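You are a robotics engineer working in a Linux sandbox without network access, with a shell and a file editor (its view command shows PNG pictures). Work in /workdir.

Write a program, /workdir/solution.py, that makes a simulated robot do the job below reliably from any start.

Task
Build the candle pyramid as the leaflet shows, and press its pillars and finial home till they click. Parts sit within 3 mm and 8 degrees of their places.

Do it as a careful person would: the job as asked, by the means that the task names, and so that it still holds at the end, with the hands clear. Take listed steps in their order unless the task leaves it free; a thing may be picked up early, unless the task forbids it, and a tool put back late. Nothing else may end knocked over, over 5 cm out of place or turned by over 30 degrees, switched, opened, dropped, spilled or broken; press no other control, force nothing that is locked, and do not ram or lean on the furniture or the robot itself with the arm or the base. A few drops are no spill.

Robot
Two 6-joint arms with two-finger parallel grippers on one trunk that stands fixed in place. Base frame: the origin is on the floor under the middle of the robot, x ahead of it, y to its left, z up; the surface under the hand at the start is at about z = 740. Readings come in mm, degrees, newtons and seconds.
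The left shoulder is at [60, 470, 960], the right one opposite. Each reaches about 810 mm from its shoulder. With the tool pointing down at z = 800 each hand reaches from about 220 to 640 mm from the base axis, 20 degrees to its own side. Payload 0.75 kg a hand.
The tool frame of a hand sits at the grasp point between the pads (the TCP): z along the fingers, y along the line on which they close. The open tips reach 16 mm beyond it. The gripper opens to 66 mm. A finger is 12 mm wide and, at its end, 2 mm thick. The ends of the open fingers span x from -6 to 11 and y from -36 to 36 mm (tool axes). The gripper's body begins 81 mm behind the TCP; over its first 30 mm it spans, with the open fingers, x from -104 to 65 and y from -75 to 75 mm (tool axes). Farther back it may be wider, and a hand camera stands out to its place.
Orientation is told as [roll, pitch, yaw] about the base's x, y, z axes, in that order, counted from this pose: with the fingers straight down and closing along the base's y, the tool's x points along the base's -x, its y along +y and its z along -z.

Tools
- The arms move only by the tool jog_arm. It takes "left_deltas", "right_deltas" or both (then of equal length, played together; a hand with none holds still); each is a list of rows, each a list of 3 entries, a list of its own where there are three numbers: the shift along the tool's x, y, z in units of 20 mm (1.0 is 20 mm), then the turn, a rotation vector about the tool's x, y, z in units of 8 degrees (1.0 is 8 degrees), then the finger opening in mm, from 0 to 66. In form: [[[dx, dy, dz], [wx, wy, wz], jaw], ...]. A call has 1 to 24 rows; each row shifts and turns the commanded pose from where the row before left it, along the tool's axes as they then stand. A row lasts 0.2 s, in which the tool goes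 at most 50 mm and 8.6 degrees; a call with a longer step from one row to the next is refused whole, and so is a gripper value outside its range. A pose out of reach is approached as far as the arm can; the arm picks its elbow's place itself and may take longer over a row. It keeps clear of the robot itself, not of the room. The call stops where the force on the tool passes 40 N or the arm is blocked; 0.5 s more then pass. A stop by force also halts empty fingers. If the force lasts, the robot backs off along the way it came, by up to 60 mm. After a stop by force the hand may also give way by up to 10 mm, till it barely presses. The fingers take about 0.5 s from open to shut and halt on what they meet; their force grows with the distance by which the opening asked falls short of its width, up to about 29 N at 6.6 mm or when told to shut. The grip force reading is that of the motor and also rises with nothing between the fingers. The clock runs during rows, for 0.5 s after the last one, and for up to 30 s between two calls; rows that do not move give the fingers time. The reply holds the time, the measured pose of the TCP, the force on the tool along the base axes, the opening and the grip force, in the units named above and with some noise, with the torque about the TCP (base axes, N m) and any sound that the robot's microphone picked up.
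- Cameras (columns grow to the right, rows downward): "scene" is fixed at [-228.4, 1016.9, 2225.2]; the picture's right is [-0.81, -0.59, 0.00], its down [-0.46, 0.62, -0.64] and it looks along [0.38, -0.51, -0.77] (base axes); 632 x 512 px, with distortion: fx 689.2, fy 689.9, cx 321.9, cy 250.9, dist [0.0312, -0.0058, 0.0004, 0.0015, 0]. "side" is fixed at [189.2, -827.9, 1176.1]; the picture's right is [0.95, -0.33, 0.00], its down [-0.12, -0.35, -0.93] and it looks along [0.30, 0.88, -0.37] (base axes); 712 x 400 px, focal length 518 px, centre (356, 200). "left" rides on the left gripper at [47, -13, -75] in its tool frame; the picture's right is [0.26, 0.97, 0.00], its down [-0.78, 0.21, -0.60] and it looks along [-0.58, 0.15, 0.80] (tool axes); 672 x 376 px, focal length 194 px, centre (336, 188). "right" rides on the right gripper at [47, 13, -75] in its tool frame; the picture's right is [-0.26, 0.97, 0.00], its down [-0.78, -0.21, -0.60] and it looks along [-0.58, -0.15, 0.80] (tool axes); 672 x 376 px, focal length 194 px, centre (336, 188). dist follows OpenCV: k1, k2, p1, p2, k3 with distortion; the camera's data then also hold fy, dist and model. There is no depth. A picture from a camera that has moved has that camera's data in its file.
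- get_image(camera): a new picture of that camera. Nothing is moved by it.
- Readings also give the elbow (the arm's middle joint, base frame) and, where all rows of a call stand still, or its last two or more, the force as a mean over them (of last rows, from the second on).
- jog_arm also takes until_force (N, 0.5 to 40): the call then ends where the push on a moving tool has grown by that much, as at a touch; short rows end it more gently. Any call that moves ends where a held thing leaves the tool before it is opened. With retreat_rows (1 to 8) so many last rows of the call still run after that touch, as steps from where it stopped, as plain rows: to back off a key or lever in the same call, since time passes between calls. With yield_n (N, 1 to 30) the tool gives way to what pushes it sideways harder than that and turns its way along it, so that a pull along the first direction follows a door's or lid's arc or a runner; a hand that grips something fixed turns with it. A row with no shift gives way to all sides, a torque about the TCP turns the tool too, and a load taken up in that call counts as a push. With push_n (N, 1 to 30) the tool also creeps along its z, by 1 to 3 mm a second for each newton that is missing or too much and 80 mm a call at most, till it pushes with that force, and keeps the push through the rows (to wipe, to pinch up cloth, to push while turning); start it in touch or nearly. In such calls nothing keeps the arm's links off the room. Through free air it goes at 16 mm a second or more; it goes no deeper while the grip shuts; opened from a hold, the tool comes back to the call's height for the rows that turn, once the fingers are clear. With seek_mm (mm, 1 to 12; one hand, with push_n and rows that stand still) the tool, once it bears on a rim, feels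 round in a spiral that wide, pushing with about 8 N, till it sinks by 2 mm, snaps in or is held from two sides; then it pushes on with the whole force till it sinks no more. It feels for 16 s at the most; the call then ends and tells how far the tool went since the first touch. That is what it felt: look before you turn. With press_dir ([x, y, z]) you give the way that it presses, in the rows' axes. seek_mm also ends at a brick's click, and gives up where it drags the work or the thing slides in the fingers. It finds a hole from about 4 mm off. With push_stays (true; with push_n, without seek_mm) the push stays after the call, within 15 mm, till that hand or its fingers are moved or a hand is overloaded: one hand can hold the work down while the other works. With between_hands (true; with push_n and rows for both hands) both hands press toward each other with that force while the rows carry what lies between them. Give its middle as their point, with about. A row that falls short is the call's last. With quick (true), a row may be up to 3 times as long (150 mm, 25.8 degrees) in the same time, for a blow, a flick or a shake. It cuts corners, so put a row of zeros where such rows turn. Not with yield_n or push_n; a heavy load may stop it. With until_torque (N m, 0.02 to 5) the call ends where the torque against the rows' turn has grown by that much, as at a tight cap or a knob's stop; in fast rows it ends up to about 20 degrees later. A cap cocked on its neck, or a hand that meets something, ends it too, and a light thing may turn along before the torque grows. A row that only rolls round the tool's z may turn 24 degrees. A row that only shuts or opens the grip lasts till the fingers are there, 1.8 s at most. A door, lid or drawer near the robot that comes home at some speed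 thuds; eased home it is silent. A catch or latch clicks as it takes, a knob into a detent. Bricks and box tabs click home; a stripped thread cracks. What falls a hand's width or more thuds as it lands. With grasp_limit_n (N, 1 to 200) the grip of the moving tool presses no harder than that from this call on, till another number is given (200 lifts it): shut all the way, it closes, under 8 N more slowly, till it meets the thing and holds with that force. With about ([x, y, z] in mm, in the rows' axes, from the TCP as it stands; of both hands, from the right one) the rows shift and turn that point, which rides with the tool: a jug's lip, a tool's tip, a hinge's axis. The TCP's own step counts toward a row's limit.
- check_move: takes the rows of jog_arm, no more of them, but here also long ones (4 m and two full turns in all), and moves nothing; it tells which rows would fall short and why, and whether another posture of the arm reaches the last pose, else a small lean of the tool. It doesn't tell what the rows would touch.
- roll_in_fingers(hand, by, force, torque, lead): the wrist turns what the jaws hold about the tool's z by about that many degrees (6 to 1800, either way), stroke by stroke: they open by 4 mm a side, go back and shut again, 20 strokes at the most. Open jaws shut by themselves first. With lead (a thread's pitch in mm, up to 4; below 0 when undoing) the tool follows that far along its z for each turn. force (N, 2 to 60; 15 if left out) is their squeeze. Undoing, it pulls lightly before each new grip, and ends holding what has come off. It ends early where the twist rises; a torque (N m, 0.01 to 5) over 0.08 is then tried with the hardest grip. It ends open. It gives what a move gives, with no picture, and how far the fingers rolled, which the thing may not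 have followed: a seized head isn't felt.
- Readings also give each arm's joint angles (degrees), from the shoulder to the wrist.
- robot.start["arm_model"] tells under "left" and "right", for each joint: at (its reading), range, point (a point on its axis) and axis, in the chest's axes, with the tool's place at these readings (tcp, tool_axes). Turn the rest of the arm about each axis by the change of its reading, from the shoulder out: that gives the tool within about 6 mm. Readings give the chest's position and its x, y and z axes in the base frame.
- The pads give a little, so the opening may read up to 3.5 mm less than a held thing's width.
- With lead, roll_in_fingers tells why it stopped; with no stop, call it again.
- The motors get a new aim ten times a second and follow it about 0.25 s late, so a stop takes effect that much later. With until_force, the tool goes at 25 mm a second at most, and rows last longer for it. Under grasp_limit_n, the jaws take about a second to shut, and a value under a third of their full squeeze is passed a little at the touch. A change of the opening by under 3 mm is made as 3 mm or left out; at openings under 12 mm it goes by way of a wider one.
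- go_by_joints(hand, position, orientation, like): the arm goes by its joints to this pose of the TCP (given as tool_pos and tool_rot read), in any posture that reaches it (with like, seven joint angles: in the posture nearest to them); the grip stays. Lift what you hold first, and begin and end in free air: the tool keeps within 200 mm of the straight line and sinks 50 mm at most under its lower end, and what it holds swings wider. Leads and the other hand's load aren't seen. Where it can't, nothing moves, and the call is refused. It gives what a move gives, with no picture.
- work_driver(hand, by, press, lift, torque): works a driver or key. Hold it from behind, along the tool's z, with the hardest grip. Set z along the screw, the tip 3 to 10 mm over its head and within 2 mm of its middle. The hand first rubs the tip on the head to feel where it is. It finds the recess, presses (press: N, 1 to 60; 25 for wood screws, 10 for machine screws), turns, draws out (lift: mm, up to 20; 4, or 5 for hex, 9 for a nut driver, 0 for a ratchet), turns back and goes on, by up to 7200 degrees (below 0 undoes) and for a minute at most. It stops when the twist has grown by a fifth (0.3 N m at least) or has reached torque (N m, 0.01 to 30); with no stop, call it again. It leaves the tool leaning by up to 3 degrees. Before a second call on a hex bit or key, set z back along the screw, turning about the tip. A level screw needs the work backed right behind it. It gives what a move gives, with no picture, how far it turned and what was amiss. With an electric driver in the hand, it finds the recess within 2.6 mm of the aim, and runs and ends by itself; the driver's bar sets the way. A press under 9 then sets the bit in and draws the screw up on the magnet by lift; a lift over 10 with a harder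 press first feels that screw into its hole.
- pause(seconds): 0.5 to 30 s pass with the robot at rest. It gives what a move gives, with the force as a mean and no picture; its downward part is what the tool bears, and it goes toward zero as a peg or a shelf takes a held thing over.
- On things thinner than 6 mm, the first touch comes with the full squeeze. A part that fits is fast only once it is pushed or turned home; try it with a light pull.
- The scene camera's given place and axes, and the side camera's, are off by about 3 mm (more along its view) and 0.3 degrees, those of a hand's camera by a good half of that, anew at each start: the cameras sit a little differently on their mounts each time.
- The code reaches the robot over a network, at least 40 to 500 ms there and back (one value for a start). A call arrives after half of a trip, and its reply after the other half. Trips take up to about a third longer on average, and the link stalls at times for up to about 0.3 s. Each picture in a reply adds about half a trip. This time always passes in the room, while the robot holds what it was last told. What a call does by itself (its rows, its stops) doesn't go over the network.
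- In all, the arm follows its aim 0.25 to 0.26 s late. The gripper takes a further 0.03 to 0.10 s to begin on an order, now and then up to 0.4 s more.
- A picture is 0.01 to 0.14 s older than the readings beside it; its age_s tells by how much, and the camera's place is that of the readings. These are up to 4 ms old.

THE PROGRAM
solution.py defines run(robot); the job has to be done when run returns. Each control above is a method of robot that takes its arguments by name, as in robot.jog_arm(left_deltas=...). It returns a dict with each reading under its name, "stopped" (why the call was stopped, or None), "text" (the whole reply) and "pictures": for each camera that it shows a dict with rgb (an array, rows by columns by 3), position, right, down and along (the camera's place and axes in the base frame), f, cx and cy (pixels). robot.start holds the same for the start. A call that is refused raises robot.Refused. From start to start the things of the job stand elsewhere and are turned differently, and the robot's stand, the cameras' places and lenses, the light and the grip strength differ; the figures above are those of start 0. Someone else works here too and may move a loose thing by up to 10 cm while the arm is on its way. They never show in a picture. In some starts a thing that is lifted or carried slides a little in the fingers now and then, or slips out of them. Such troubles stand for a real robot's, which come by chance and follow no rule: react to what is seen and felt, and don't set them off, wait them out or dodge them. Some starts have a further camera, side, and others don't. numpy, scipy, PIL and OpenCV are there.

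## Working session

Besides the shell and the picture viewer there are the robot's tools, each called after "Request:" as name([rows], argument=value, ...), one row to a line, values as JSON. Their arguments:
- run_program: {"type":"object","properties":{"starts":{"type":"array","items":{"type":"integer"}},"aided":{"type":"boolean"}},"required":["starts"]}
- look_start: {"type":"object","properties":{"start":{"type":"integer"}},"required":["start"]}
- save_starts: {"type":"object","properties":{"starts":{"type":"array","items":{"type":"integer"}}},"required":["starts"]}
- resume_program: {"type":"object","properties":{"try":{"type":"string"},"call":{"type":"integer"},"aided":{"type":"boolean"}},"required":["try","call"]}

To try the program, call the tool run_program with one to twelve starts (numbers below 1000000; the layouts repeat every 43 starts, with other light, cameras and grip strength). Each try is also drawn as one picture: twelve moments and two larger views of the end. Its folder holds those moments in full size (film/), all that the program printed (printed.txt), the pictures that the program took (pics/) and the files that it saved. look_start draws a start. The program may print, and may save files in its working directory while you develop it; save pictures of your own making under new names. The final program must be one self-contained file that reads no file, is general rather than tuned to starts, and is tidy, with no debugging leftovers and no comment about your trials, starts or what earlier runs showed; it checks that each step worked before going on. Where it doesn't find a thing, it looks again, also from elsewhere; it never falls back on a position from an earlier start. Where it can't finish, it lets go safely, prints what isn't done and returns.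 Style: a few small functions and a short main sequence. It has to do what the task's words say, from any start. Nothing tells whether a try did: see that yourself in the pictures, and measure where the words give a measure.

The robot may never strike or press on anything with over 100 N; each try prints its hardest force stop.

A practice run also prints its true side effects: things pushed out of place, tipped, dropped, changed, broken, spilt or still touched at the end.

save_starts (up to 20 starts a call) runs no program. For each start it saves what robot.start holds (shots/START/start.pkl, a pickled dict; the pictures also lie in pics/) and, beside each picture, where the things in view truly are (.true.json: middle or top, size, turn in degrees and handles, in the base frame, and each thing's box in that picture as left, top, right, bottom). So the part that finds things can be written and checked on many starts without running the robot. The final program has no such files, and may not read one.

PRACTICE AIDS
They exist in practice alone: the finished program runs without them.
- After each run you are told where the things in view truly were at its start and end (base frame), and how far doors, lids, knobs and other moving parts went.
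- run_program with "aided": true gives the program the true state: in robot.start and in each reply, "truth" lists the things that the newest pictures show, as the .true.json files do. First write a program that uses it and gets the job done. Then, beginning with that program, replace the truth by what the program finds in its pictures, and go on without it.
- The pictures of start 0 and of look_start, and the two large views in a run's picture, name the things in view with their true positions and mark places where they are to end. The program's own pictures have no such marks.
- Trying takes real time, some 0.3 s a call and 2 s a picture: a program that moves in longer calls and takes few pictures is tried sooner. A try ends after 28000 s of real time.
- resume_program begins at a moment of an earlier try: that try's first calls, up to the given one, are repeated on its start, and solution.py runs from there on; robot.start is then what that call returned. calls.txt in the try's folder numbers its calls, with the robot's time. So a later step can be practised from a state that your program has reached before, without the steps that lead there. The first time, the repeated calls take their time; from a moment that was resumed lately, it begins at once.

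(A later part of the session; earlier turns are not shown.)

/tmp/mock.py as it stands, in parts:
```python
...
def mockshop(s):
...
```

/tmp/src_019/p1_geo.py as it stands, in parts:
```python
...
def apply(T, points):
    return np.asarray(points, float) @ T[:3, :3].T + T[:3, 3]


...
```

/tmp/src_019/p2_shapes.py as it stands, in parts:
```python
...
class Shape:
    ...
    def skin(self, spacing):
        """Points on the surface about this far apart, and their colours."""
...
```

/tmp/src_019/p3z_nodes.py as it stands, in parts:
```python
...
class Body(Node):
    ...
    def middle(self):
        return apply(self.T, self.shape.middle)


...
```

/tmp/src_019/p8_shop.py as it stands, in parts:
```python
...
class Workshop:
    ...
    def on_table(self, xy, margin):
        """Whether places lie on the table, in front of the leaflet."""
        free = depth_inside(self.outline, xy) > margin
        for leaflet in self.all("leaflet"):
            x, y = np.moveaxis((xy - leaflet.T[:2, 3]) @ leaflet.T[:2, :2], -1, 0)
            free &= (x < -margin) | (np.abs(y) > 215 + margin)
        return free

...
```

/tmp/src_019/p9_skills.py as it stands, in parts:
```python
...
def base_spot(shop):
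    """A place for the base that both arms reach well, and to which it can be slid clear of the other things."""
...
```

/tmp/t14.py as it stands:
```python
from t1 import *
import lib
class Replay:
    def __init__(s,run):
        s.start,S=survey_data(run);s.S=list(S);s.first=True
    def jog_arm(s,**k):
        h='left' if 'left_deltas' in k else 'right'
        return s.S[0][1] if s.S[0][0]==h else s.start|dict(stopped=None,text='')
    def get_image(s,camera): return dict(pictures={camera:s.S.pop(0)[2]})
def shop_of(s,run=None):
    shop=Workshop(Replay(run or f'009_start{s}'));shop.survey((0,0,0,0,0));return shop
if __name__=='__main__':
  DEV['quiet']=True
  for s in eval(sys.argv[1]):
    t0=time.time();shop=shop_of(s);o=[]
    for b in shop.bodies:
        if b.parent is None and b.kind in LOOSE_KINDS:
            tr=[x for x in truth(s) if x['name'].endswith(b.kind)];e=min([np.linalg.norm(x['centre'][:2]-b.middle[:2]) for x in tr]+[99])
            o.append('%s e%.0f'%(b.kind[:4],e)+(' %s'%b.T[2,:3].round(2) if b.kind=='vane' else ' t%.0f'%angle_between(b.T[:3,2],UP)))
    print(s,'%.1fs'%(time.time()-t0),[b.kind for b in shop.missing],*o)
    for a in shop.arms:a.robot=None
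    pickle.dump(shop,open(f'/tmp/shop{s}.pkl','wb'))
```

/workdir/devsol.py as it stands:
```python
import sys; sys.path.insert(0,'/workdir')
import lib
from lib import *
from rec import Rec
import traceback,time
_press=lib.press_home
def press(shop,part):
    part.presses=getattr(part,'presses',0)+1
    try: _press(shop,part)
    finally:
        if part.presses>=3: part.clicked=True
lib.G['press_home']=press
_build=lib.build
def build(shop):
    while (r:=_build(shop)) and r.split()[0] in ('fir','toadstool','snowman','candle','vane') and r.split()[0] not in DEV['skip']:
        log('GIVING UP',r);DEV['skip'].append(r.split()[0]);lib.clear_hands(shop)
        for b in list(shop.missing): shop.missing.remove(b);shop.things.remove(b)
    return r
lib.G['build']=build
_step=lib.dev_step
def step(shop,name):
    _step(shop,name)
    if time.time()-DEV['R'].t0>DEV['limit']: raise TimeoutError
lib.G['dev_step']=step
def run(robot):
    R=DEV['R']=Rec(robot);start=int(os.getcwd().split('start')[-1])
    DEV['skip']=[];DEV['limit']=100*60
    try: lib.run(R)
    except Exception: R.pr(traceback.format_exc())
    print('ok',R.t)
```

```bash
cd /workdir; cat /tmp/mock.py | head -70; cat /tmp/t19.py; ls -d runs/*/ck25.pkl | sed 's/.*start\([0-9]*\).*/\1/' | awk '{print $1%43}' | sort -n | uniq | tr '\n' ' '
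```

```text
from t14 import *
class Mock:
    """kinematic robot: follows its command exactly"""
    def __init__(s,shop):
        s.shop=shop;s.cmd={a.side:joint_frames(a.aim)[-1] for a in shop.arms};s.t=0;s.calls=0;s.pushing=False;s.head=0
    def jog_arm(s,**k):
        a=[a for a in s.shop.arms if a.side+'_deltas' in k][0];h=a.side
        q=a.q
        for d,w,o in k[h+'_deltas']:
            assert np.linalg.norm(d)<=2.5 and np.linalg.norm(w)*8<=8.6,(d,w)
            s.cmd[h]=s.cmd[h]@nudged(np.eye(4),np.r_[np.array(d)*20,np.array(w)*8]);s.t+=.2
            u=joint_solution(s.cmd[h]);mid,half=friction_band(u-friction_band(u)[0]);q=np.clip(q,u-mid-half,u-mid+half)
        s.t+=.8;s.calls+=1
        if s.pushing: q=a.q
        T=shift(*SHOULDERS[h])@joint_frames(q)[-1]
        return {h+'_tool_pos':T[:3,3],h+'_tool_rot':Rotation.from_matrix(T[:3,:3]*[-1,1,-1]).as_euler('xyz',degrees=True),h+'_width':o if o else a.grip.width-1,h+'_contact_force':[0,0,0],'stopped':None,'text':'heard: snap' if s.pushing else ''}
    Refused=KeyboardInterrupt
class SC(dict):
    def get(s,k,d=None): return (100,.6)
class V: scores=SC();arm=None
def mockshop(s):
    shop=pickle.load(open(f'/tmp/shop{s}.pkl','rb'));M=Mock(shop)
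    for a in shop.arms:
        a.robot=M;a.astray=False;a.work=None;a.slipped=False;a.setbacks=0;a.failures=[];a.palm=Body('palm',np.eye(4),a.tool);a.assume(a.joints_for(own_side(a,*SURVEY[-1])));a.trim*=0;a.aim=a.q+a.lead(a.q,0);M.cmd[a.side]=joint_frames(a.aim)[-1]
    def look(arm): M.t+=.7;return V()
    shop.look=look
    for b in shop.things+[f for a in shop.arms for f in a.fingers]: b.shape=SHAPES[b.kind]
    for b in shop.all('vane'): b.local=b.local@shift(1,0,-.9)
    return shop,M
_push=Arm.push_down
def pd(a,*x): a.robot.pushing=True;_push(a,*x);a.robot.pushing=False
Arm.push_down=pd
_lg=lib.let_go
def lg2(shop,arm,part):
    r=_lg(shop,arm,part)
    if part.parent is None and part.kind!='base': part.local=shift(0,0,3)@part.local
    return r
lib.G['let_go']=lg2
V.scores=SC();Workshop.turn_round=lambda *a:False
Workshop.follow_spin=lambda *a:None
Workshop.look_again=lambda *a:None
def scatter(shop,seed,n):
    """new random poses for the finial, hub and n loose vanes"""
    rng=np.random.default_rng(seed);board=shop.one('left board');V_=shop.all('vane')
    for v,st in zip(V_,VANE_STANDS): shop.settle(v,board,board.T@st,(1,.5,.3,2,2,2))
    loose=[V_[i] for i in rng.choice(6,n,replace=False)]+[shop.one('finial')]
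    for b in loose: shop.lose(b)
    for b in loose:
        ob=Obstacles([x for x in shop.bodies if x.kind!='left board'])
        while 1:
            P=[T for T in resting_poses(b.kind) if T[2,2]<.9];xy=apply(board.T,[rng.uniform(-215,90),rng.uniform(-130,150),0])[:2]
            T=shift(*xy,floor_heights(shop.bodies,xy[None])[0])@P[rng.integers(len(P))]
            if ob.distance(b.shape,T)>3 and shop.on_table(xy[None],25)[0] and Obstacles([board]).distance(b.shape,shift(0,0,1)@T)>0: break
        shop.settle(b,None,T,(1,1,1,2,2,2))
if __name__=='__main__':
    keep=sys.argv[2].split(',')
    def lg(*a):
        if a[0].strip() in keep: print('%.1f'%(time.time()-t0),*a)
    lib.G['log']=lg
    for s in eval(sys.argv[1]):
        shop,M=mockshop(s%100)
        if s>=100: scatter(shop,s,s//100%5)
        t0=time.time();r=build(shop);print('==',s,r,'cpu %.0f sim %.0f calls %d'%(time.time()-t0,M.t,M.calls),shop.one('base').T[:2,3],flush=True)
from mock import *
keep=sys.argv[2].split(',')
def lg(*a):
    if a[0].strip() in keep: print('%.1f'%(time.time()-t0),*a)
lib.G["log"]=lg;lib.G["TRIES"]=5
for s in eval(sys.argv[1]):
    shop,M=mockshop(s%100)
    if s>=100: scatter(shop,s,s//100%5)
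    t0=time.time();r=build(shop);print('==',s,r,'cpu %.0f sim %.0f calls %d'%(time.time()-t0,M.t,M.calls),shop.one('base').T[:2,3],flush=True)
1 2 3 4 8 9 11 12 13 14 15 17 18 19 20 22 23 25 26 27 29 30 31 35 37 41 
```

```bash
cd /tmp; export OMP_NUM_THREADS=1 OPENBLAS_NUM_THREADS=1; ls /tmp/shop*.pkl | wc -l; cat > t60.py <<'EOF'
from mock import *
import glob
for s in range(43):
    try: shop,M=mockshop(s)
    except Exception as e: print(s,'none');continue
    b=shop.one('base');spot=base_spot(shop)
    near=[]
    for o in shop.bodies:
        if o is b or o.parent: continue
        g=cKDTree(apply(o.T,o.shape.skin(8)[0])[:,:2]).query(np.linspace([400,0],b.T[:2,3],8))[0]-98
        if g.min()<10: near.append('%s(%d,%d)%d/%d'%(o.kind,*o.middle[:2],g[0],g.min()))
    print(s,b.T[:2,3].round(),'->',spot,'L %.0f R %.0f'%tuple(np.linalg.norm(spot-SHOULDERS[k][:2]) for k in('left','right')),' '.join(near))
EOF
python3 t60.py
```

```text
42
0 none
1 [597. -18.] -> [414 -24] L 608 R 569 
2 [540.  75.] -> [402  54] L 539 R 626 turntable(377,-142)2/2 right board(507,-235)8/8
3 [496.  34.] -> [360  30] L 533 R 583 right board(463,-227)-1/-1
4 [487. 125.] -> [360  84] L 489 R 630 turntable(327,-94)-22/-22 right board(462,-180)-45/-45
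5 [554.  44.] -> [408  24] L 566 R 604 
6 [558. -54.] -> [414 -18] L 603 R 574 
7 [482. 101.] -> [360  60] L 508 R 609 right board(453,-184)-45/-45
8 [487. -29.] -> [348 -18] L 567 R 536 
9 [553.  48.] -> [408  24] L 566 R 604 right board(521,-241)9/9
10 [560.  63.] -> [414  72] L 533 R 647 turntable(432,-121)-16/-16 right board(506,-230)-4/-4
11 [535.  48.] -> [408  48] L 547 R 624 turntable(370,-147)8/8 right board(505,-240)4/4
12 [493.  42.] -> [354  30] L 529 R 580 
13 [578.  70.] -> [408  24] L 566 R 604 right board(524,-238)2/2
14 [538.  41.] -> [408  66] L 533 R 639 turntable(391,-135)-6/-6 right board(494,-234)7/7
15 [569.  20.] -> [408  24] L 566 R 604 
16 [547.  49.] -> [414  42] L 555 R 622 
17 [566. -28.] -> [408 -24] L 604 R 566 hub(402,130)5/5
18 [552. -47.] -> [408 -12] L 594 R 575 
19 [575. -81.] -> [408 -42] L 619 R 552 hub(420,110)-12/-12 left board(517,221)-22/-22
20 [537.  37.] -> [408  24] L 566 R 604 right board(495,-240)3/3
21 [459.  51.] -> [378  30] L 543 R 593 turntable(331,-131)6/6
22 [602. -14.] -> [468  24] L 604 R 641 
23 [524. 122.] -> [360  54] L 513 R 604 right board(450,-188)-40/-40
24 [523.  23.] -> [354  24] L 534 R 575 
25 [560.  44.] -> [408  42] L 552 R 619 right board(512,-231)4/4
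26 [515.  13.] -> [360  42] L 523 R 593 
27 [543. -32.] -> [414   0] L 588 R 588 
28 [551.  50.] -> [396  30] L 554 R 602 
29 [557. 121.] -> [414  54] L 546 R 632 right board(534,-185)-39/-39
30 [577.  59.] -> [414  72] L 533 R 647 turntable(389,-127)-14/-14 right board(531,-231)7/7
31 [534.  80.] -> [408  72] L 529 R 644 turntable(418,-120)-20/-20 right board(520,-235)5/5
32 [565. -27.] -> [402 -24] L 601 R 562 hub(374,131)9/9 left board(504,252)9/9
33 [576.  17.] -> [408  24] L 566 R 604 
34 [559. -49.] -> [408 -12] L 594 R 575 
35 [502.  99.] -> [354  78] L 490 R 622 turntable(333,-120)-4/-4 right board(444,-196)-29/-29
36 [528.  32.] -> [360  24] L 538 R 578 
37 [582.   4.] -> [414   6] L 584 R 593 
38 [557. -49.] -> [408 -24] L 604 R 566 
39 [515.  -0.] -> [360   6] L 553 R 563 
40 [517. -13.] -> [360  18] L 542 R 573 
41 [511. -51.] -> [360   6] L 553 R 563 
42 [508.   8.] -> [360  12] L 548 R 568 
```

```bash
cd /tmp; export OMP_NUM_THREADS=1 OPENBLAS_NUM_THREADS=1; cat > t61.py <<'EOF'
from mock import *
for s in (22,1,6,37,9):
    shop,M=mockshop(s)
    print(s,np.round(shop.outline).astype(int).tolist() if hasattr(shop.outline,'shape') else shop.outline)
    xs=np.c_[np.arange(200,600.),np.zeros(400)];print('  edge x',xs[shop.on_table(xs,0)][0],[(o.kind,o.middle[:2].round().tolist()) for o in shop.bodies if not o.parent])
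EOF
python3 t61.py; grep -n "def table_outline" -A22 /workdir/src/p6_fit.py; ls /workdir/runs/019_start409/pics | head -5
```

```text
22 [[896, 608], [492, 608], [368, 604], [364, 600], [360, 584], [360, -436], [364, -556], [368, -572], [372, -576], [400, -580], [760, -580], [896, -568]]
  edge x [361.   0.] [('base', [602.0, -14.0]), ('turntable', [418.0, -216.0]), ('hub', [425.0, 239.0]), ('vane', [601.0, 408.0]), ('vane', [672.0, 158.0]), ('fir', [403.0, -477.0]), ('toadstool', [497.0, -408.0]), ('snowman', [476.0, -343.0]), ('finial', [588.0, 324.0]), ('right board', [552.0, -287.0]), ('left board', [563.0, 309.0]), ('leaflet', [817.0, 12.0])]
1 [[896, 576], [688, 576], [376, 568], [320, 564], [316, 560], [312, 484], [304, -288], [304, -316], [308, -548], [312, -588], [316, -592], [532, -628], [580, -632], [660, -632], [732, -628], [896, -608]]
  edge x [307.   0.] [('base', [597.0, -18.0]), ('turntable', [422.0, -233.0]), ('hub', [429.0, 138.0]), ('vane', [351.0, 389.0]), ('fir', [353.0, -360.0]), ('toadstool', [521.0, -448.0]), ('snowman', [530.0, -385.0]), ('finial', [623.0, 187.0]), ('right board', [526.0, -341.0]), ('left board', [526.0, 266.0]), ('leaflet', [800.0, -34.0])]
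6 [[896, 556], [848, 560], [432, 560], [316, 556], [312, 552], [308, 536], [308, 288], [316, -564], [324, -604], [328, -608], [552, -636], [608, -640], [696, -640], [820, -636], [832, -632], [896, -592]]
  edge x [311.   0.] [('base', [558.0, -54.0]), ('turntable', [371.0, -252.0]), ('hub', [408.0, 170.0]), ('vane', [354.0, 385.0]), ('vane', [665.0, 389.0]), ('fir', [362.0, -359.0]), ('toadstool', [461.0, -363.0]), ('snowman', [496.0, -406.0]), ('finial', [519.0, 106.0]), ('right board', [518.0, -333.0]), ('left board', [523.0, 257.0]), ('leaflet', [779.0, -55.0])]
37 [[896, 600], [880, 604], [488, 604], [336, 592], [324, 588], [320, 584], [316, 572], [312, 532], [308, 444], [312, -528], [316, -548], [320, -560], [328, -568], [344, -576], [444, -580], [808, -580], [896, -576]]
  edge x [310.   0.] [('base', [582.0, 4.0]), ('turntable', [357.0, -184.0]), ('hub', [382.0, 202.0]), ('vane', [658.0, 420.0]), ('fir', [364.0, -361.0]), ('toadstool', [464.0, -427.0]), ('snowman', [600.0, -424.0]), ('finial', [494.0, 150.0]), ('right board', [518.0, -285.0]), ('left board', [518.0, 305.0]), ('leaflet', [789.0, 38.0])]
9 [[896, 568], [804, 636], [792, 640], [644, 640], [596, 636], [408, 600], [316, 576], [312, 572], [308, 528], [304, 468], [300, 128], [300, 88], [304, -532], [312, -536], [896, -536]]
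  edge x [301.   0.] [('base', [553.0, 48.0]), ('turntable', [439.0, -178.0]), ('hub', [384.0, 288.0]), ('vane', [617.0, 375.0]), ('vane', [670.0, 499.0]), ('fir', [389.0, -355.0]), ('toadstool', [510.0, -361.0]), ('snowman', [430.0, -280.0]), ('finial', [617.0, 220.0]), ('right board', [521.0, -242.0]), ('left board', [507.0, 342.0]), ('leaflet', [777.0, 55.0])]
189:    def table_outline(self):
190-        """The convex outline of the area in which the views show the table and the known bodies."""
191-        known = cv2.blur(self.news[0, :, TABLE].reshape(self.size), (5, 5)) > 0.55
192-        _, labels, stats, _ = cv2.connectedComponentsWithStats(known.astype(np.uint8))
193-        return cv2.convexHull(self.xy[labels == 1 + stats[1:, cv2.CC_STAT_AREA].argmax()].astype(np.float32))[:, 0]
194-
195-    def guesses(self, kind, count):
196-        """The best few resting poses of a thing, with its middle over an allowed cell."""
197-        shape = SHAPES[kind]
198-        points, colours = shape.skin(shape.radius / 9)
199-        used, colours = np.unique(colours, return_inverse=True)
200-        news = self.news[..., used].reshape(len(self.news), *self.size, -1)
201-        width = int(min(np.median(np.ptp(shape.vertices, axis=0)), 60) / CELL) | 1
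202-        around = np.array([cv2.blur(np.maximum(level, 0), (2 * width + 1,) * 2) for level in news])
203-        news = news - 0.6 * around.reshape(news.shape)
204-        news[:, [0, -1]] = news[:, :, [0, -1]] = 0
205-        news = news.reshape(len(news), -1, len(used))
206-        window = (int(shape.radius / CELL) | 1,) * 2
207-        main = cv2.blur(news[..., np.bincount(colours).argmax()].max(0).reshape(self.size), window) * self.allowed
208-        cells = np.argsort((0.6 * cv2.dilate(main, np.ones(window)) - main - 10 * self.allowed).ravel())[:1500]
209-        found = []
210-        for T in resting_poses(kind):
211-            at = apply(T, points)
000_left.json
000_left.png
000_right.json
000_right.png
000_scene.json
```

View /workdir/runs/019_start409/film.png

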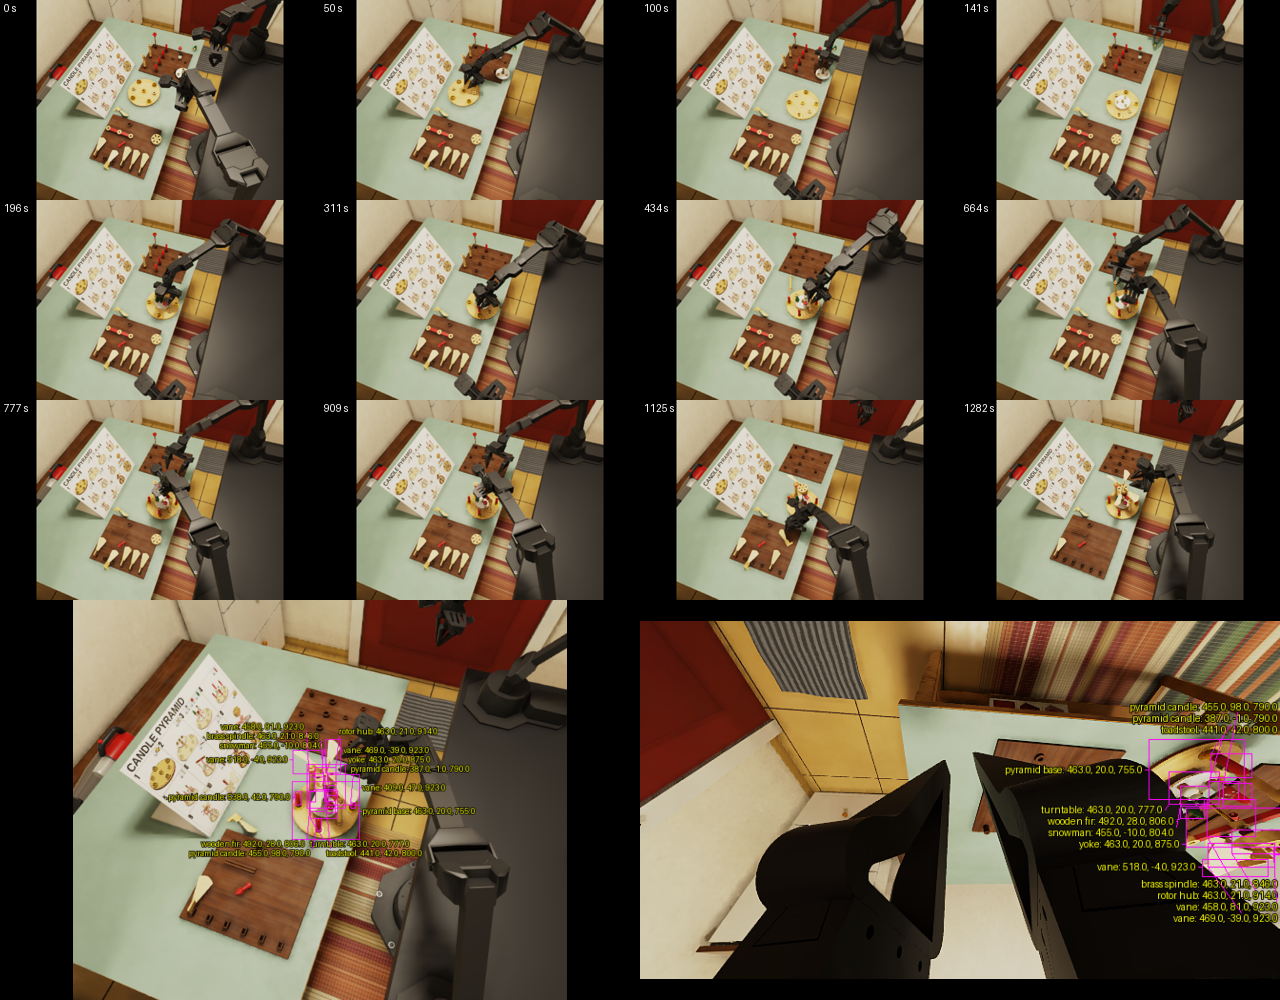

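```bash
cd /workdir; W=125 /tmp/lg 019 409 294 350 "moved?.*[0-9] \[\|near\|close" | cut -c1-110 | head -75; python3 /tmp/sh.py 019 "[(409,323),(409,340),(409,344),(409,350)]" "(2,(30,376,140,540),2)"
```

```text
294 SITS pillar [0.09 0.22 0.82 0.15]
294 STEP pillar 2
294 PLAN pillar None inf
294 handier pillar 6 of 16 3.0 12
297 twin pillar 0.62 0.53 -0.09
297 moved? pillar 201.0 0.42 -> 0.56 YES [-0.38 -0.62 1.23 -2.69 2.33 -1.52]
300 close [0.96 1.93 3.4 -0.36 0.2 0.11]
301 close [1.06 2.9 2.85 -0.18 0.36 -0.06]
302 close [1. 2.82 2.66 -0.39 0.29 0.29]
303 width 13.6 12
305 moved? pillar 221.0 0.42 -> 0.53 YES [0.2 -0.15 0. -0.36 1.06 -0.12]
305 held (221, 0.53) [1.15 -0.23 2.12 0.98 -2.24 -0.] 13.6 None
305 carry 2 [-3. 43. 83. 0. 55. 44.]
308 held (218, 0.43) [-0.04 0.04 0.32 0.49 0.38 0.26] 13.6 None
313 left (201, 0.55) True
313 STEP pillar 2
313 PLAN pillar right 3.88 [-0. -0. 103.] [-0.81 0.46 -0.37] [-9. 62. 49. 10. 89. 37.]
315 twin pillar 0.69 0.57 -0.36
318 close [1.72 0.47 0.38 0.06 0.12 0.17]
319 width 13.6 15.2
321 held (166, 0.66) [1.62 -0.48 -1.63 0.32 2.41 -0.51] 13.6 None
321 carry 0 [31. 52. 72. 87. 54. -113.]
324 held (167, 0.58) [0.27 0.04 -0.28 0.05 0.4 0.08] 13.6 (0, 0.0)
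325 at [0. 0. 8.] [1.35 -0.64 0.13 0.06 -0.04 -0.25] [-3.4 -1.7 1.9]
326 held (166, 0.60) [0.08 0.04 -0.1 0.05 0.14 0.08] 13.6 (0, 0.0)
327 at [0. 0. 4.] [1.01 -0.06 -0.06 -0.02 -0.05 -0.14] [-5.4 -2.2 1.3]
328 held (167, 0.60) [0.05 0.03 -0.06 0.02 0.08 0.05] 13.6 (0, 0.0)
329 at [0. 0. 3.6] [-2.97 -0.7 -2.15 -0.02 0.41 0.03] [5.2 3.1 -2.9]
330 at [0. 0. 3.2] [-1.82 -0.13 -0.5 0.08 0.4 -0.17] [-4.1 -1.9 1.8]
331 at [0. 0. 3.2] [-0.81 -0.28 -0.68 -0.01 -0.03 -0.] [-5.3 -3.2 2.]
332 at [0. 0. 3.2] [-0.15 0.09 -0.46 0.09 -0.05 -0.1] [-5. -2.9 0.8]
333 at [0. 0. -4.] [0.41 0.47 5.18 0.24 0.14 -0.14] [-4.4 -3.4 5.2]
333 BLOCKED pillar (0, 0) 1.2
334 held (166, 0.59) [0.31 0.28 0.01 -0.04 0.07 0.3] 13.6 (0, 0.0)
334 FELT pillar [-0.23 0.58 1.18] [-0.01 0.49 0.17] [-0.15 0.62 0.05] [-0.59 0.41 -0.7]
335 at [0. 0. 8.] [-1.16 -0.42 -0.92 -0.18 0.13 -0.02] [5.7 3.1 -3.]
336 held (166, 0.58) [-0.01 0.03 -0.08 0. 0.06 0.04] 13.6 (0, 0.0)
337 at [0. 0. 4.] [0.04 0.12 -0.9 -0.04 -0.31 -0.1] [-5. -2.8 1.9]
338 held (166, 0.60) [0. 0.01 -0.04 0.02 0.03 0.03] 13.6 (0, 0.0)
339 at [0. 0. -4.] [0.98 1.03 4.71 0.36 -0.15 -0.07] [-3.9 -2.4 4.1]
339 BLOCKED pillar (0, 0) 0.7
340 held (169, 0.61) [0.02 0.08 -0.17 0.01 0.12 0.11] 13.6 (0, 0.0)
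340 FELT pillar [-0.47 1.35 0.71] [0.23 0.97 0.12] [0.12 1.06 0.04] [-0.59 0.41 -0.7]
341 at [0. 0. 8.] [-0.61 0.27 -0.31 0.17 0.17 -0.01] [5.4 2.8 -3.5]
342 held (169, 0.59) [-0.01 0.02 -0.06 0.02 0.03 0.04] 13.6 (0, 0.0)
342 across 4.2 (-112, array([459., 35., 878.]))
344 ACROSS pillar (152, 0.59) [5.04 -0.51 1.04] [-0.08 -2.49 -0.09]
345 at [0. 0. 4.] [1.36 -0.45 2.25 0.14 -0.24 -0.07] [1. -0.2 -3.5]
346 held (168, 0.57) [0.54 0.02 -0.2 0.42 0.56 0.37] 13.6 (9, 0.34)
347 at [0. 0. 3.6] [0.82 0.38 0.15 -0.21 -0.09 0.11] [-4. -2. 0.5]
348 at [0. 0. 3.2] [-0.25 0.57 0.8 0.02 0.06 0.26] [6.3 3.2 -3.2]
349 at [0. 0. -4.] [1.13 0.67 4.44 0.48 0.12 -0.39] [-0.7 -2.8 6.2]
349 BLOCKED pillar (0, 0) 0.4
350 held (166, 0.56) [0.91 0.23 -1.12 0.03 1.1 0.23] 13.6 (11, 0.47)
350 FELT pillar [-0.08 1.31 0.44] [2.29 -0.23 -0.51] [2.73 -0.59 -0.16] [-0.58 0.4 -0.71]
```

View /workdir/v/a.png

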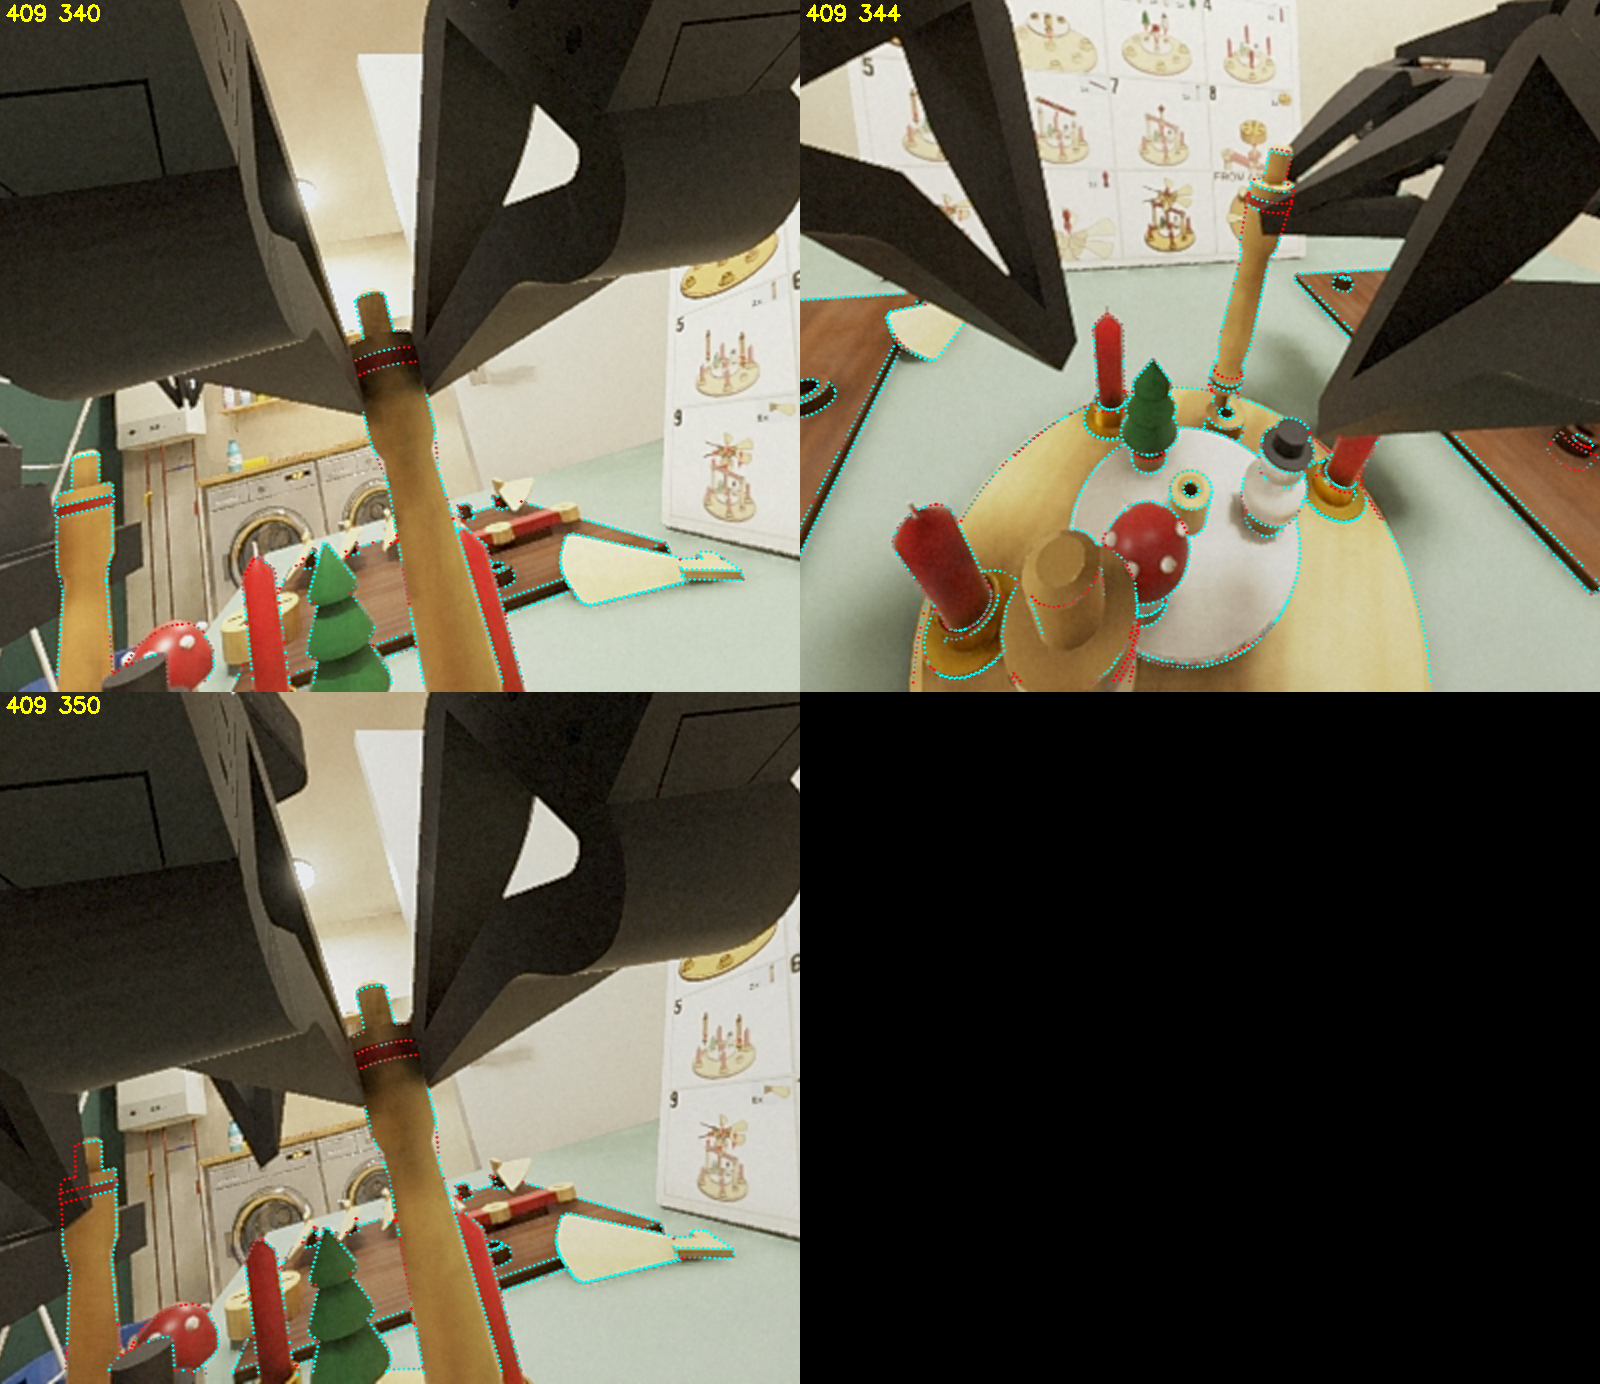

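```bash
cd /workdir; cat > /tmp/pk.py <<'EOF'
import glob,re,collections,sys
st=collections.defaultdict(lambda:[0,0]);kinds=collections.defaultdict(lambda:[0,0,0]);acr=collections.defaultdict(list)
for f in sorted(glob.glob('/workdir/runs/01[5-9]_*/out.txt')+glob.glob('/workdir/runs/02*_*/out.txt') if len(sys.argv)<2 else glob.glob(f'/workdir/runs/{sys.argv[1]}_*/out.txt')):
    peck=0;across=False;down=False;kind=None;off=False
    for l in open(f):
        l=l.split('] ',1)[-1].strip()
        m=re.match(r'at \[\s*(\S+)\s+(\S+)\s+(\S+?)\s*\]',l)
        def end(ok):
            st[(min(peck,10),across)][0]+=1;st[(min(peck,10),across)][1]+=ok
            kinds[kind][0]+=1;kinds[kind][1]+=ok;kinds[kind][2]+=peck==0 and not ok
        if l.startswith('STEP'): kind=l.split()[1];peck=0;across=down=False
        if m:
            z=float(m[3])
            if z>0 and down: end(1);peck=0;across=down=False
            if z<0: down=True
        if l.startswith('ACROSS'): across=True
        if l.startswith('BLOCKED'): end(0);peck+=1;across=down=False
        if l.startswith('left (') and down: end(1);down=False
for k in sorted(st): print(k,st[k],'%.2f'%(st[k][1]/st[k][0]))
for k in kinds: print(k,kinds[k])
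EOF
python3 /tmp/pk.py
```

```text
(0, False) [579, 447] 0.77
(0, True) [42, 31] 0.74
(1, False) [101, 51] 0.50
(1, True) [34, 13] 0.38
(2, False) [42, 10] 0.24
(2, True) [27, 19] 0.70
(3, False) [38, 13] 0.34
(4, False) [11, 0] 0.00
(4, True) [14, 0] 0.00
(5, False) [20, 3] 0.15
(5, True) [5, 3] 0.60
(6, False) [18, 0] 0.00
(7, False) [16, 2] 0.12
(8, False) [2, 0] 0.00
(9, False) [2, 0] 0.00
turntable [49, 38, 6]
fir [26, 26, 0]
toadstool [29, 26, 3]
snowman [28, 26, 2]
candle [160, 97, 26]
pillar [118, 71, 19]
yoke [64, 33, 8]
spindle [109, 66, 20]
hub [37, 33, 4]
finial [33, 23, 3]
vane [298, 153, 52]
```

```bash
cd /workdir; W=125 /tmp/lg 019 409 462 500 "moved?.*[0-9] \[\|near\|close\|held (" | cut -c1-110 | head -40; python3 /tmp/sh.py 019 "[(409,473),(409,486),(409,501),(409,512)]" "(2,(60,376,140,540),2)"
```

```text
462 held (384, 0.52) [-0.78 -0.33 -0.58 -0.97 -0.49 1.31] 15.0 None
462 carry 0 [-49. 40. 64. 1. 61. -17.]
464 held (348, 0.45) [-0.03 0. 0.05 -0.11 0.11 0.05] 15.0 (307, 0.56)
465 at [0. 0. 8.] [-0.66 2.24 -3.19 0.4 0.33 0.1] [-0.5 -0.1 0.5]
466 held (351, 0.47) [0.01 0.02 0.09 -0.28 0.15 0.12] 15.0 (335, 0.53)
467 at [0. 0. 4.] [-0.77 -0.07 -1.15 0.06 0.35 0.03] [-0.5 0. 2.1]
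468 held (348, 0.43) [-0.02 0.01 0.02 -0.24 0.06 0.1] 15.0 (355, 0.54)
469 at [0. 0. 3.6] [0.07 -0.8 -1.01 -0.03 0.24 -0.12] [3.5 -5.2 -0.7]
470 at [0. 0. 3.2] [0.48 -1.02 -0.17 -0.08 0.15 -0.12] [5.4 -5.7 -0.7]
471 at [0. 0. 3.2] [0.28 -0.54 0.26 -0.22 0.12 -0.06] [5.3 -6.1 -0.8]
472 at [0. 0. -4.] [1.55 0.43 4.83 0.04 -0.38 -0.16] [-3.7 3.2 8.2]
472 BLOCKED yoke (0, 0) 0.8
473 held (350, 0.42) [0.13 0.13 -0.08 -0.03 0.11 -0.13] 15.0 (357, 0.55)
473 FELT yoke [1.04 1.23 0.83] [0.25 1.3 1.19] [1.04 1.39 0.37] [0.76 0.1 -0.64]
474 at [0. 0. 8.] [0.37 -1.72 1.77 -0.13 -0.09 0.15] [2.2 -2.3 -2.5]
475 held (353, 0.48) [0.05 0.06 -0.02 0.07 -0.16 -0.16] 15.0 (373, 0.55)
476 at [0. 0. 4.] [1.72 -0.01 -1.21 0. -0.03 0.17] [-1.4 -0.2 0.2]
477 held (354, 0.46) [0.02 0.02 0.02 -0.09 -0.03 0.02] 15.0 (368, 0.56)
478 at [0. 0. 3.6] [0.77 -0.21 0.02 -0.07 -0.14 -0.04] [5.4 -5.8 0.2]
479 at [0. 0. 3.2] [-0.18 0.23 0.23 -0.04 0.08 0.04] [4.2 -4. 0.2]
480 at [0. 0. -4.] [-0.14 1.1 1.58 0.07 -0.09 -0.16] [0.6 -0.5 3.7]
481 at [0. 0. -14.] [0.32 0.64 6.61 -0.09 -0.33 -0.21] [-1.2 1.9 12.7]
481 BLOCKED yoke (0, 0) -7.4
482 moved? yoke 322.0 0.35 -> 0.51 YES [-0.39 -0.18 0.14 -0.32 -3.27 0.63]
482 held (322, 0.51) [-0.63 0. -0.75 -0.08 -3.87 0.22] 15.0 (378, 0.54)
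482 FELT yoke [-0.09 0.71 -7.39] [-0.08 0.82 -6.53] [-0.08 0.82 -6.53] [0.77 0.1 -0.63]
483 at [0. 0. 8.] [-0.34 0.34 -1.17 -0.05 0.03 -0.19] [-5. 4.7 -1.3]
484 held (341, 0.51) [-0.07 0.01 0.08 -0.2 -0.29 0.04] 15.0 (362, 0.52)
484 across 3.8 (101, array([449., -84., 957.]))
486 ACROSS yoke (171, 0.62) [0.12 0.25 0.58] [-0.42 0.21 0.69]
487 at [0. 0. 4.] [1.06 0.4 -1.35 0.35 -0.18 0.07] [-0.6 2.2 0.5]
488 held (337, 0.49) [0.31 -0.17 0.17 -0.33 -0.07 0.59] 15.0 (349, 0.53)
489 at [0. 0. 3.6] [-2.11 0.6 -0.43 0.21 0.25 0.] [5.8 -6.6 -0.9]
490 at [0. 0. 3.2] [0.46 -1.69 0.74 -0.32 -0.23 0.04] [-4.7 5. -0.4]
491 at [0. 0. 3.2] [-0.02 1.1 -0.21 0.18 0.18 0.11] [2.5 -3.8 0.2]
492 at [0. 0. 3.2] [-0.54 1.3 -0.24 0.32 0.21 0.03] [2.4 -1.1 -0.8]
493 at [0. 0. -4.] [0.68 -0.08 2.91 -0.26 0.01 -0.1] [-1.9 3.6 5.9]
493 BLOCKED yoke (0, 0) -1.1
494 held (332, 0.54) [0.14 -0.04 0.16 -0.08 0.01 0.05] 15.0 (368, 0.52)
494 FELT yoke [0.61 0.31 -1.09] [0.18 0.51 -1.38] [-0.68 0.42 -0.39] [0.72 0.09 -0.69]
```

View /workdir/v/a.png

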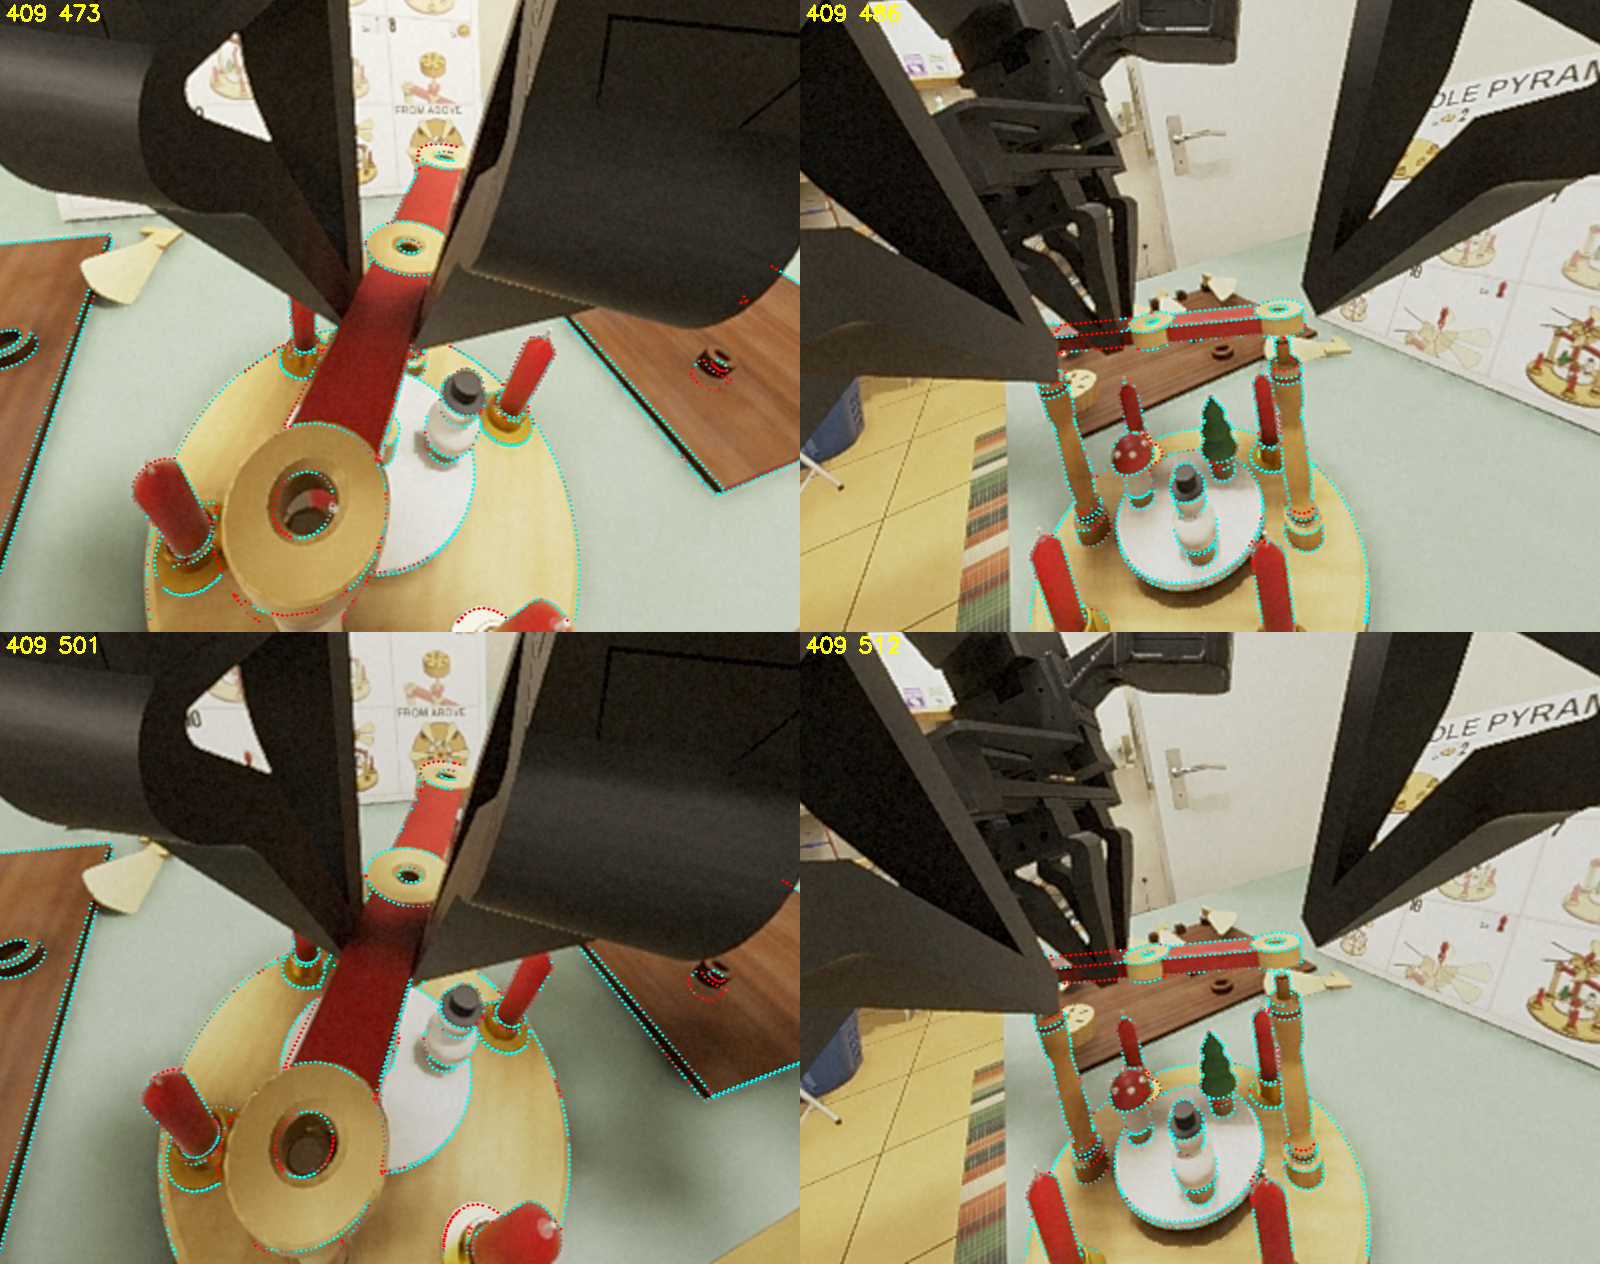

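```bash
cd /workdir; cat /tmp/tx.py; python3 /tmp/tx.py 019_start424 466 474 left;  W=140 /tmp/lg 019 424 466 480 "moved?.*[0-9] \[" | head -20; grep -n "def dev_follow" -A10 devsol.py lib.py | head -30
```

```text
import sys;sys.path.insert(0,'/workdir')
from rec import records
run,a,b=sys.argv[1],int(sys.argv[2]),int(sys.argv[3]);side=sys.argv[4]
for r in records(run):
    if a<=r.get('n',-1)<=b and r['name']=='jog_arm':
        R=r['reply'];k=list(r['args'])[0]
        print(r['n'],k,len(r['args'][k]),[round(x,1) for x in R[side+'_tool_pos']],R[side+'_contact_force'],R[side+'_joint angles'],R['left_elbow'],R['right_elbow'],'| other',R[('left' if side=='right' else 'right')+'_contact_force'],[l for l in R['text'].split('\n') if not l.startswith(('left_','right_','chest','t:','stops'))])
    if r.get('n',0)>b: break
466 left_deltas 5 [586.8, 400.2, 822.9] [0.5, 0.1, -2.5] [0.8, 45.2, 0.0, 67.7, 19.5, 69.4, -97.1] [315.1, 465.9, 1129.0] [-22.0, -454.8, 1254.1] | other [0.4, 0.3, -0.3] ["left joints allow a turn about the tool's z of: [70.0, -270.0]"]
468 left_deltas 13 [444.4, 21.0, 957.4] [-0.2, 3.0, -3.1] [53.7, 45.0, 0.0, 41.3, -12.7, 83.3, 42.0] [211.2, 265.0, 1130.0] [-22.0, -454.8, 1254.1] | other [0.5, -0.4, 0.1] ["left joints allow a turn about the tool's z of: [210.0, -130.0]"]
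470 left_deltas 3 [432.2, 0.9, 974.7] [3.3, -7.0, 0.0] [54.7, 43.1, 0.0, 41.9, -9.4, 80.3, 39.3] [203.9, 267.0, 1139.0] [-22.0, -454.8, 1254.1] | other [0.2, 0.4, 0.0] ["left joints allow a turn about the tool's z of: [210.0, -130.0]"]
472 left_deltas 4 [435.7, 1.7, 969.0] [-4.7, 3.6, 9.0] [54.3, 44.6, 0.0, 39.9, -9.3, 81.6, 38.6] [208.0, 263.8, 1131.9] [-22.0, -454.8, 1254.1] | other [0.0, -0.3, 0.3] ["left joints allow a turn about the tool's z of: [210.0, -130.0]"]
473 left_deltas 4 [434.0, 2.9, 988.8] [-6.1, 8.1, -2.1] [54.3, 46.1, 0.0, 33.2, -8.9, 87.5, 37.5] [209.9, 260.8, 1125.0] [-22.0, -454.8, 1254.1] | other [0.0, 0.2, -0.9] ["left joints allow a turn about the tool's z of: [210.0, -130.0]"]
474 left_deltas 13 [428.5, 162.9, 1037.1] [4.9, -4.5, 1.5] [37.7, 25.2, 0.0, 59.0, 5.1, 96.0, -60.5] [204.0, 358.9, 1205.9] [-22.0, -454.8, 1254.1] | other [0.3, -0.8, 0.0] ["left joints allow a turn about the tool's z of: [110.0, -230.0]"]
467 doubted ('vane', 273, 0.05)
467 held (68, 0.59) [0.1 -0.04 0.08 -0.22 0.14 0.29] 3.7 None
467 carry 0 [-54. 46. 44. 12. 79. -43.]
468 astray [-0.68 1.68 -5.71 -0.79 2.92 0.81]
469 doubted ('base', 114, 0.13) ('vane', 309, 0.04) ('vane', 267, 0.21) ('yoke', 48, 0.15)
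469 held (66, 0.56) [-0.1 0.31 -0.06 -0.31 -0.47 -0.27] 3.7 (260, 0.29)
469 moved? base 1100.0 0.17 -> 0.35 YES [-0.36 -1.25 0.01 -0. 0. -2.58]
469 moved? hub 958.0 0.35 -> 0.31 [-1.1 0.51 0.37 2.01 4.41 0.16]
470 astray [1. 1.83 -0.77 0.04 0.8 0.48]
470 at [0. 0. 8.] [-7.98 -7.52 15.14 -1.69 -0.97 -0.73] [3.3 -7. 0.]
471 doubted ('vane', 64, 0.19)
471 held (68, 0.58) [-0.06 0.16 0.05 -0.13 -0.27 -0.16] 3.7 (278, 0.41)
471 moved? base 1173.0 0.41 -> 0.45 YES [0.4 0.3 -0. -0.01 -0. 0.4]
472 at [0. 0. 4.] [-5.19 -7.07 13.45 -1.42 -0.81 -0.6] [-4.7 3.6 9.]
472 TROUBLE vane 4 something is in the way
477 found hub None None
477 STEP hub 1
lib.py:32:def dev_follow(arm,error,heading,free):
lib.py-33-    R=DEV['R']
lib.py-34-    if R:
lib.py-35-        R.note(what='go',side=arm.side,error=error,q=arm.q.copy(),aim=arm.aim.copy(),heading=heading,trim=arm.trim.copy(),free=free,held=arm.held and arm.held.kind)
lib.py-36-        if free and (arm.astray or abs(error).max()>1.5): R.pr('  astray',error)
lib.py-37-def dev_step(shop,name):
lib.py-38-    R=DEV['R'];log('STEP',name)
lib.py-39-    if R:
lib.py-40-        for a in shop.arms:a.robot=None
lib.py-41-        pickle.dump(shop,open(f'ck{R.n}.pkl','wb'))
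lib.py-42-        for a in shop.arms:a.robot=R
```

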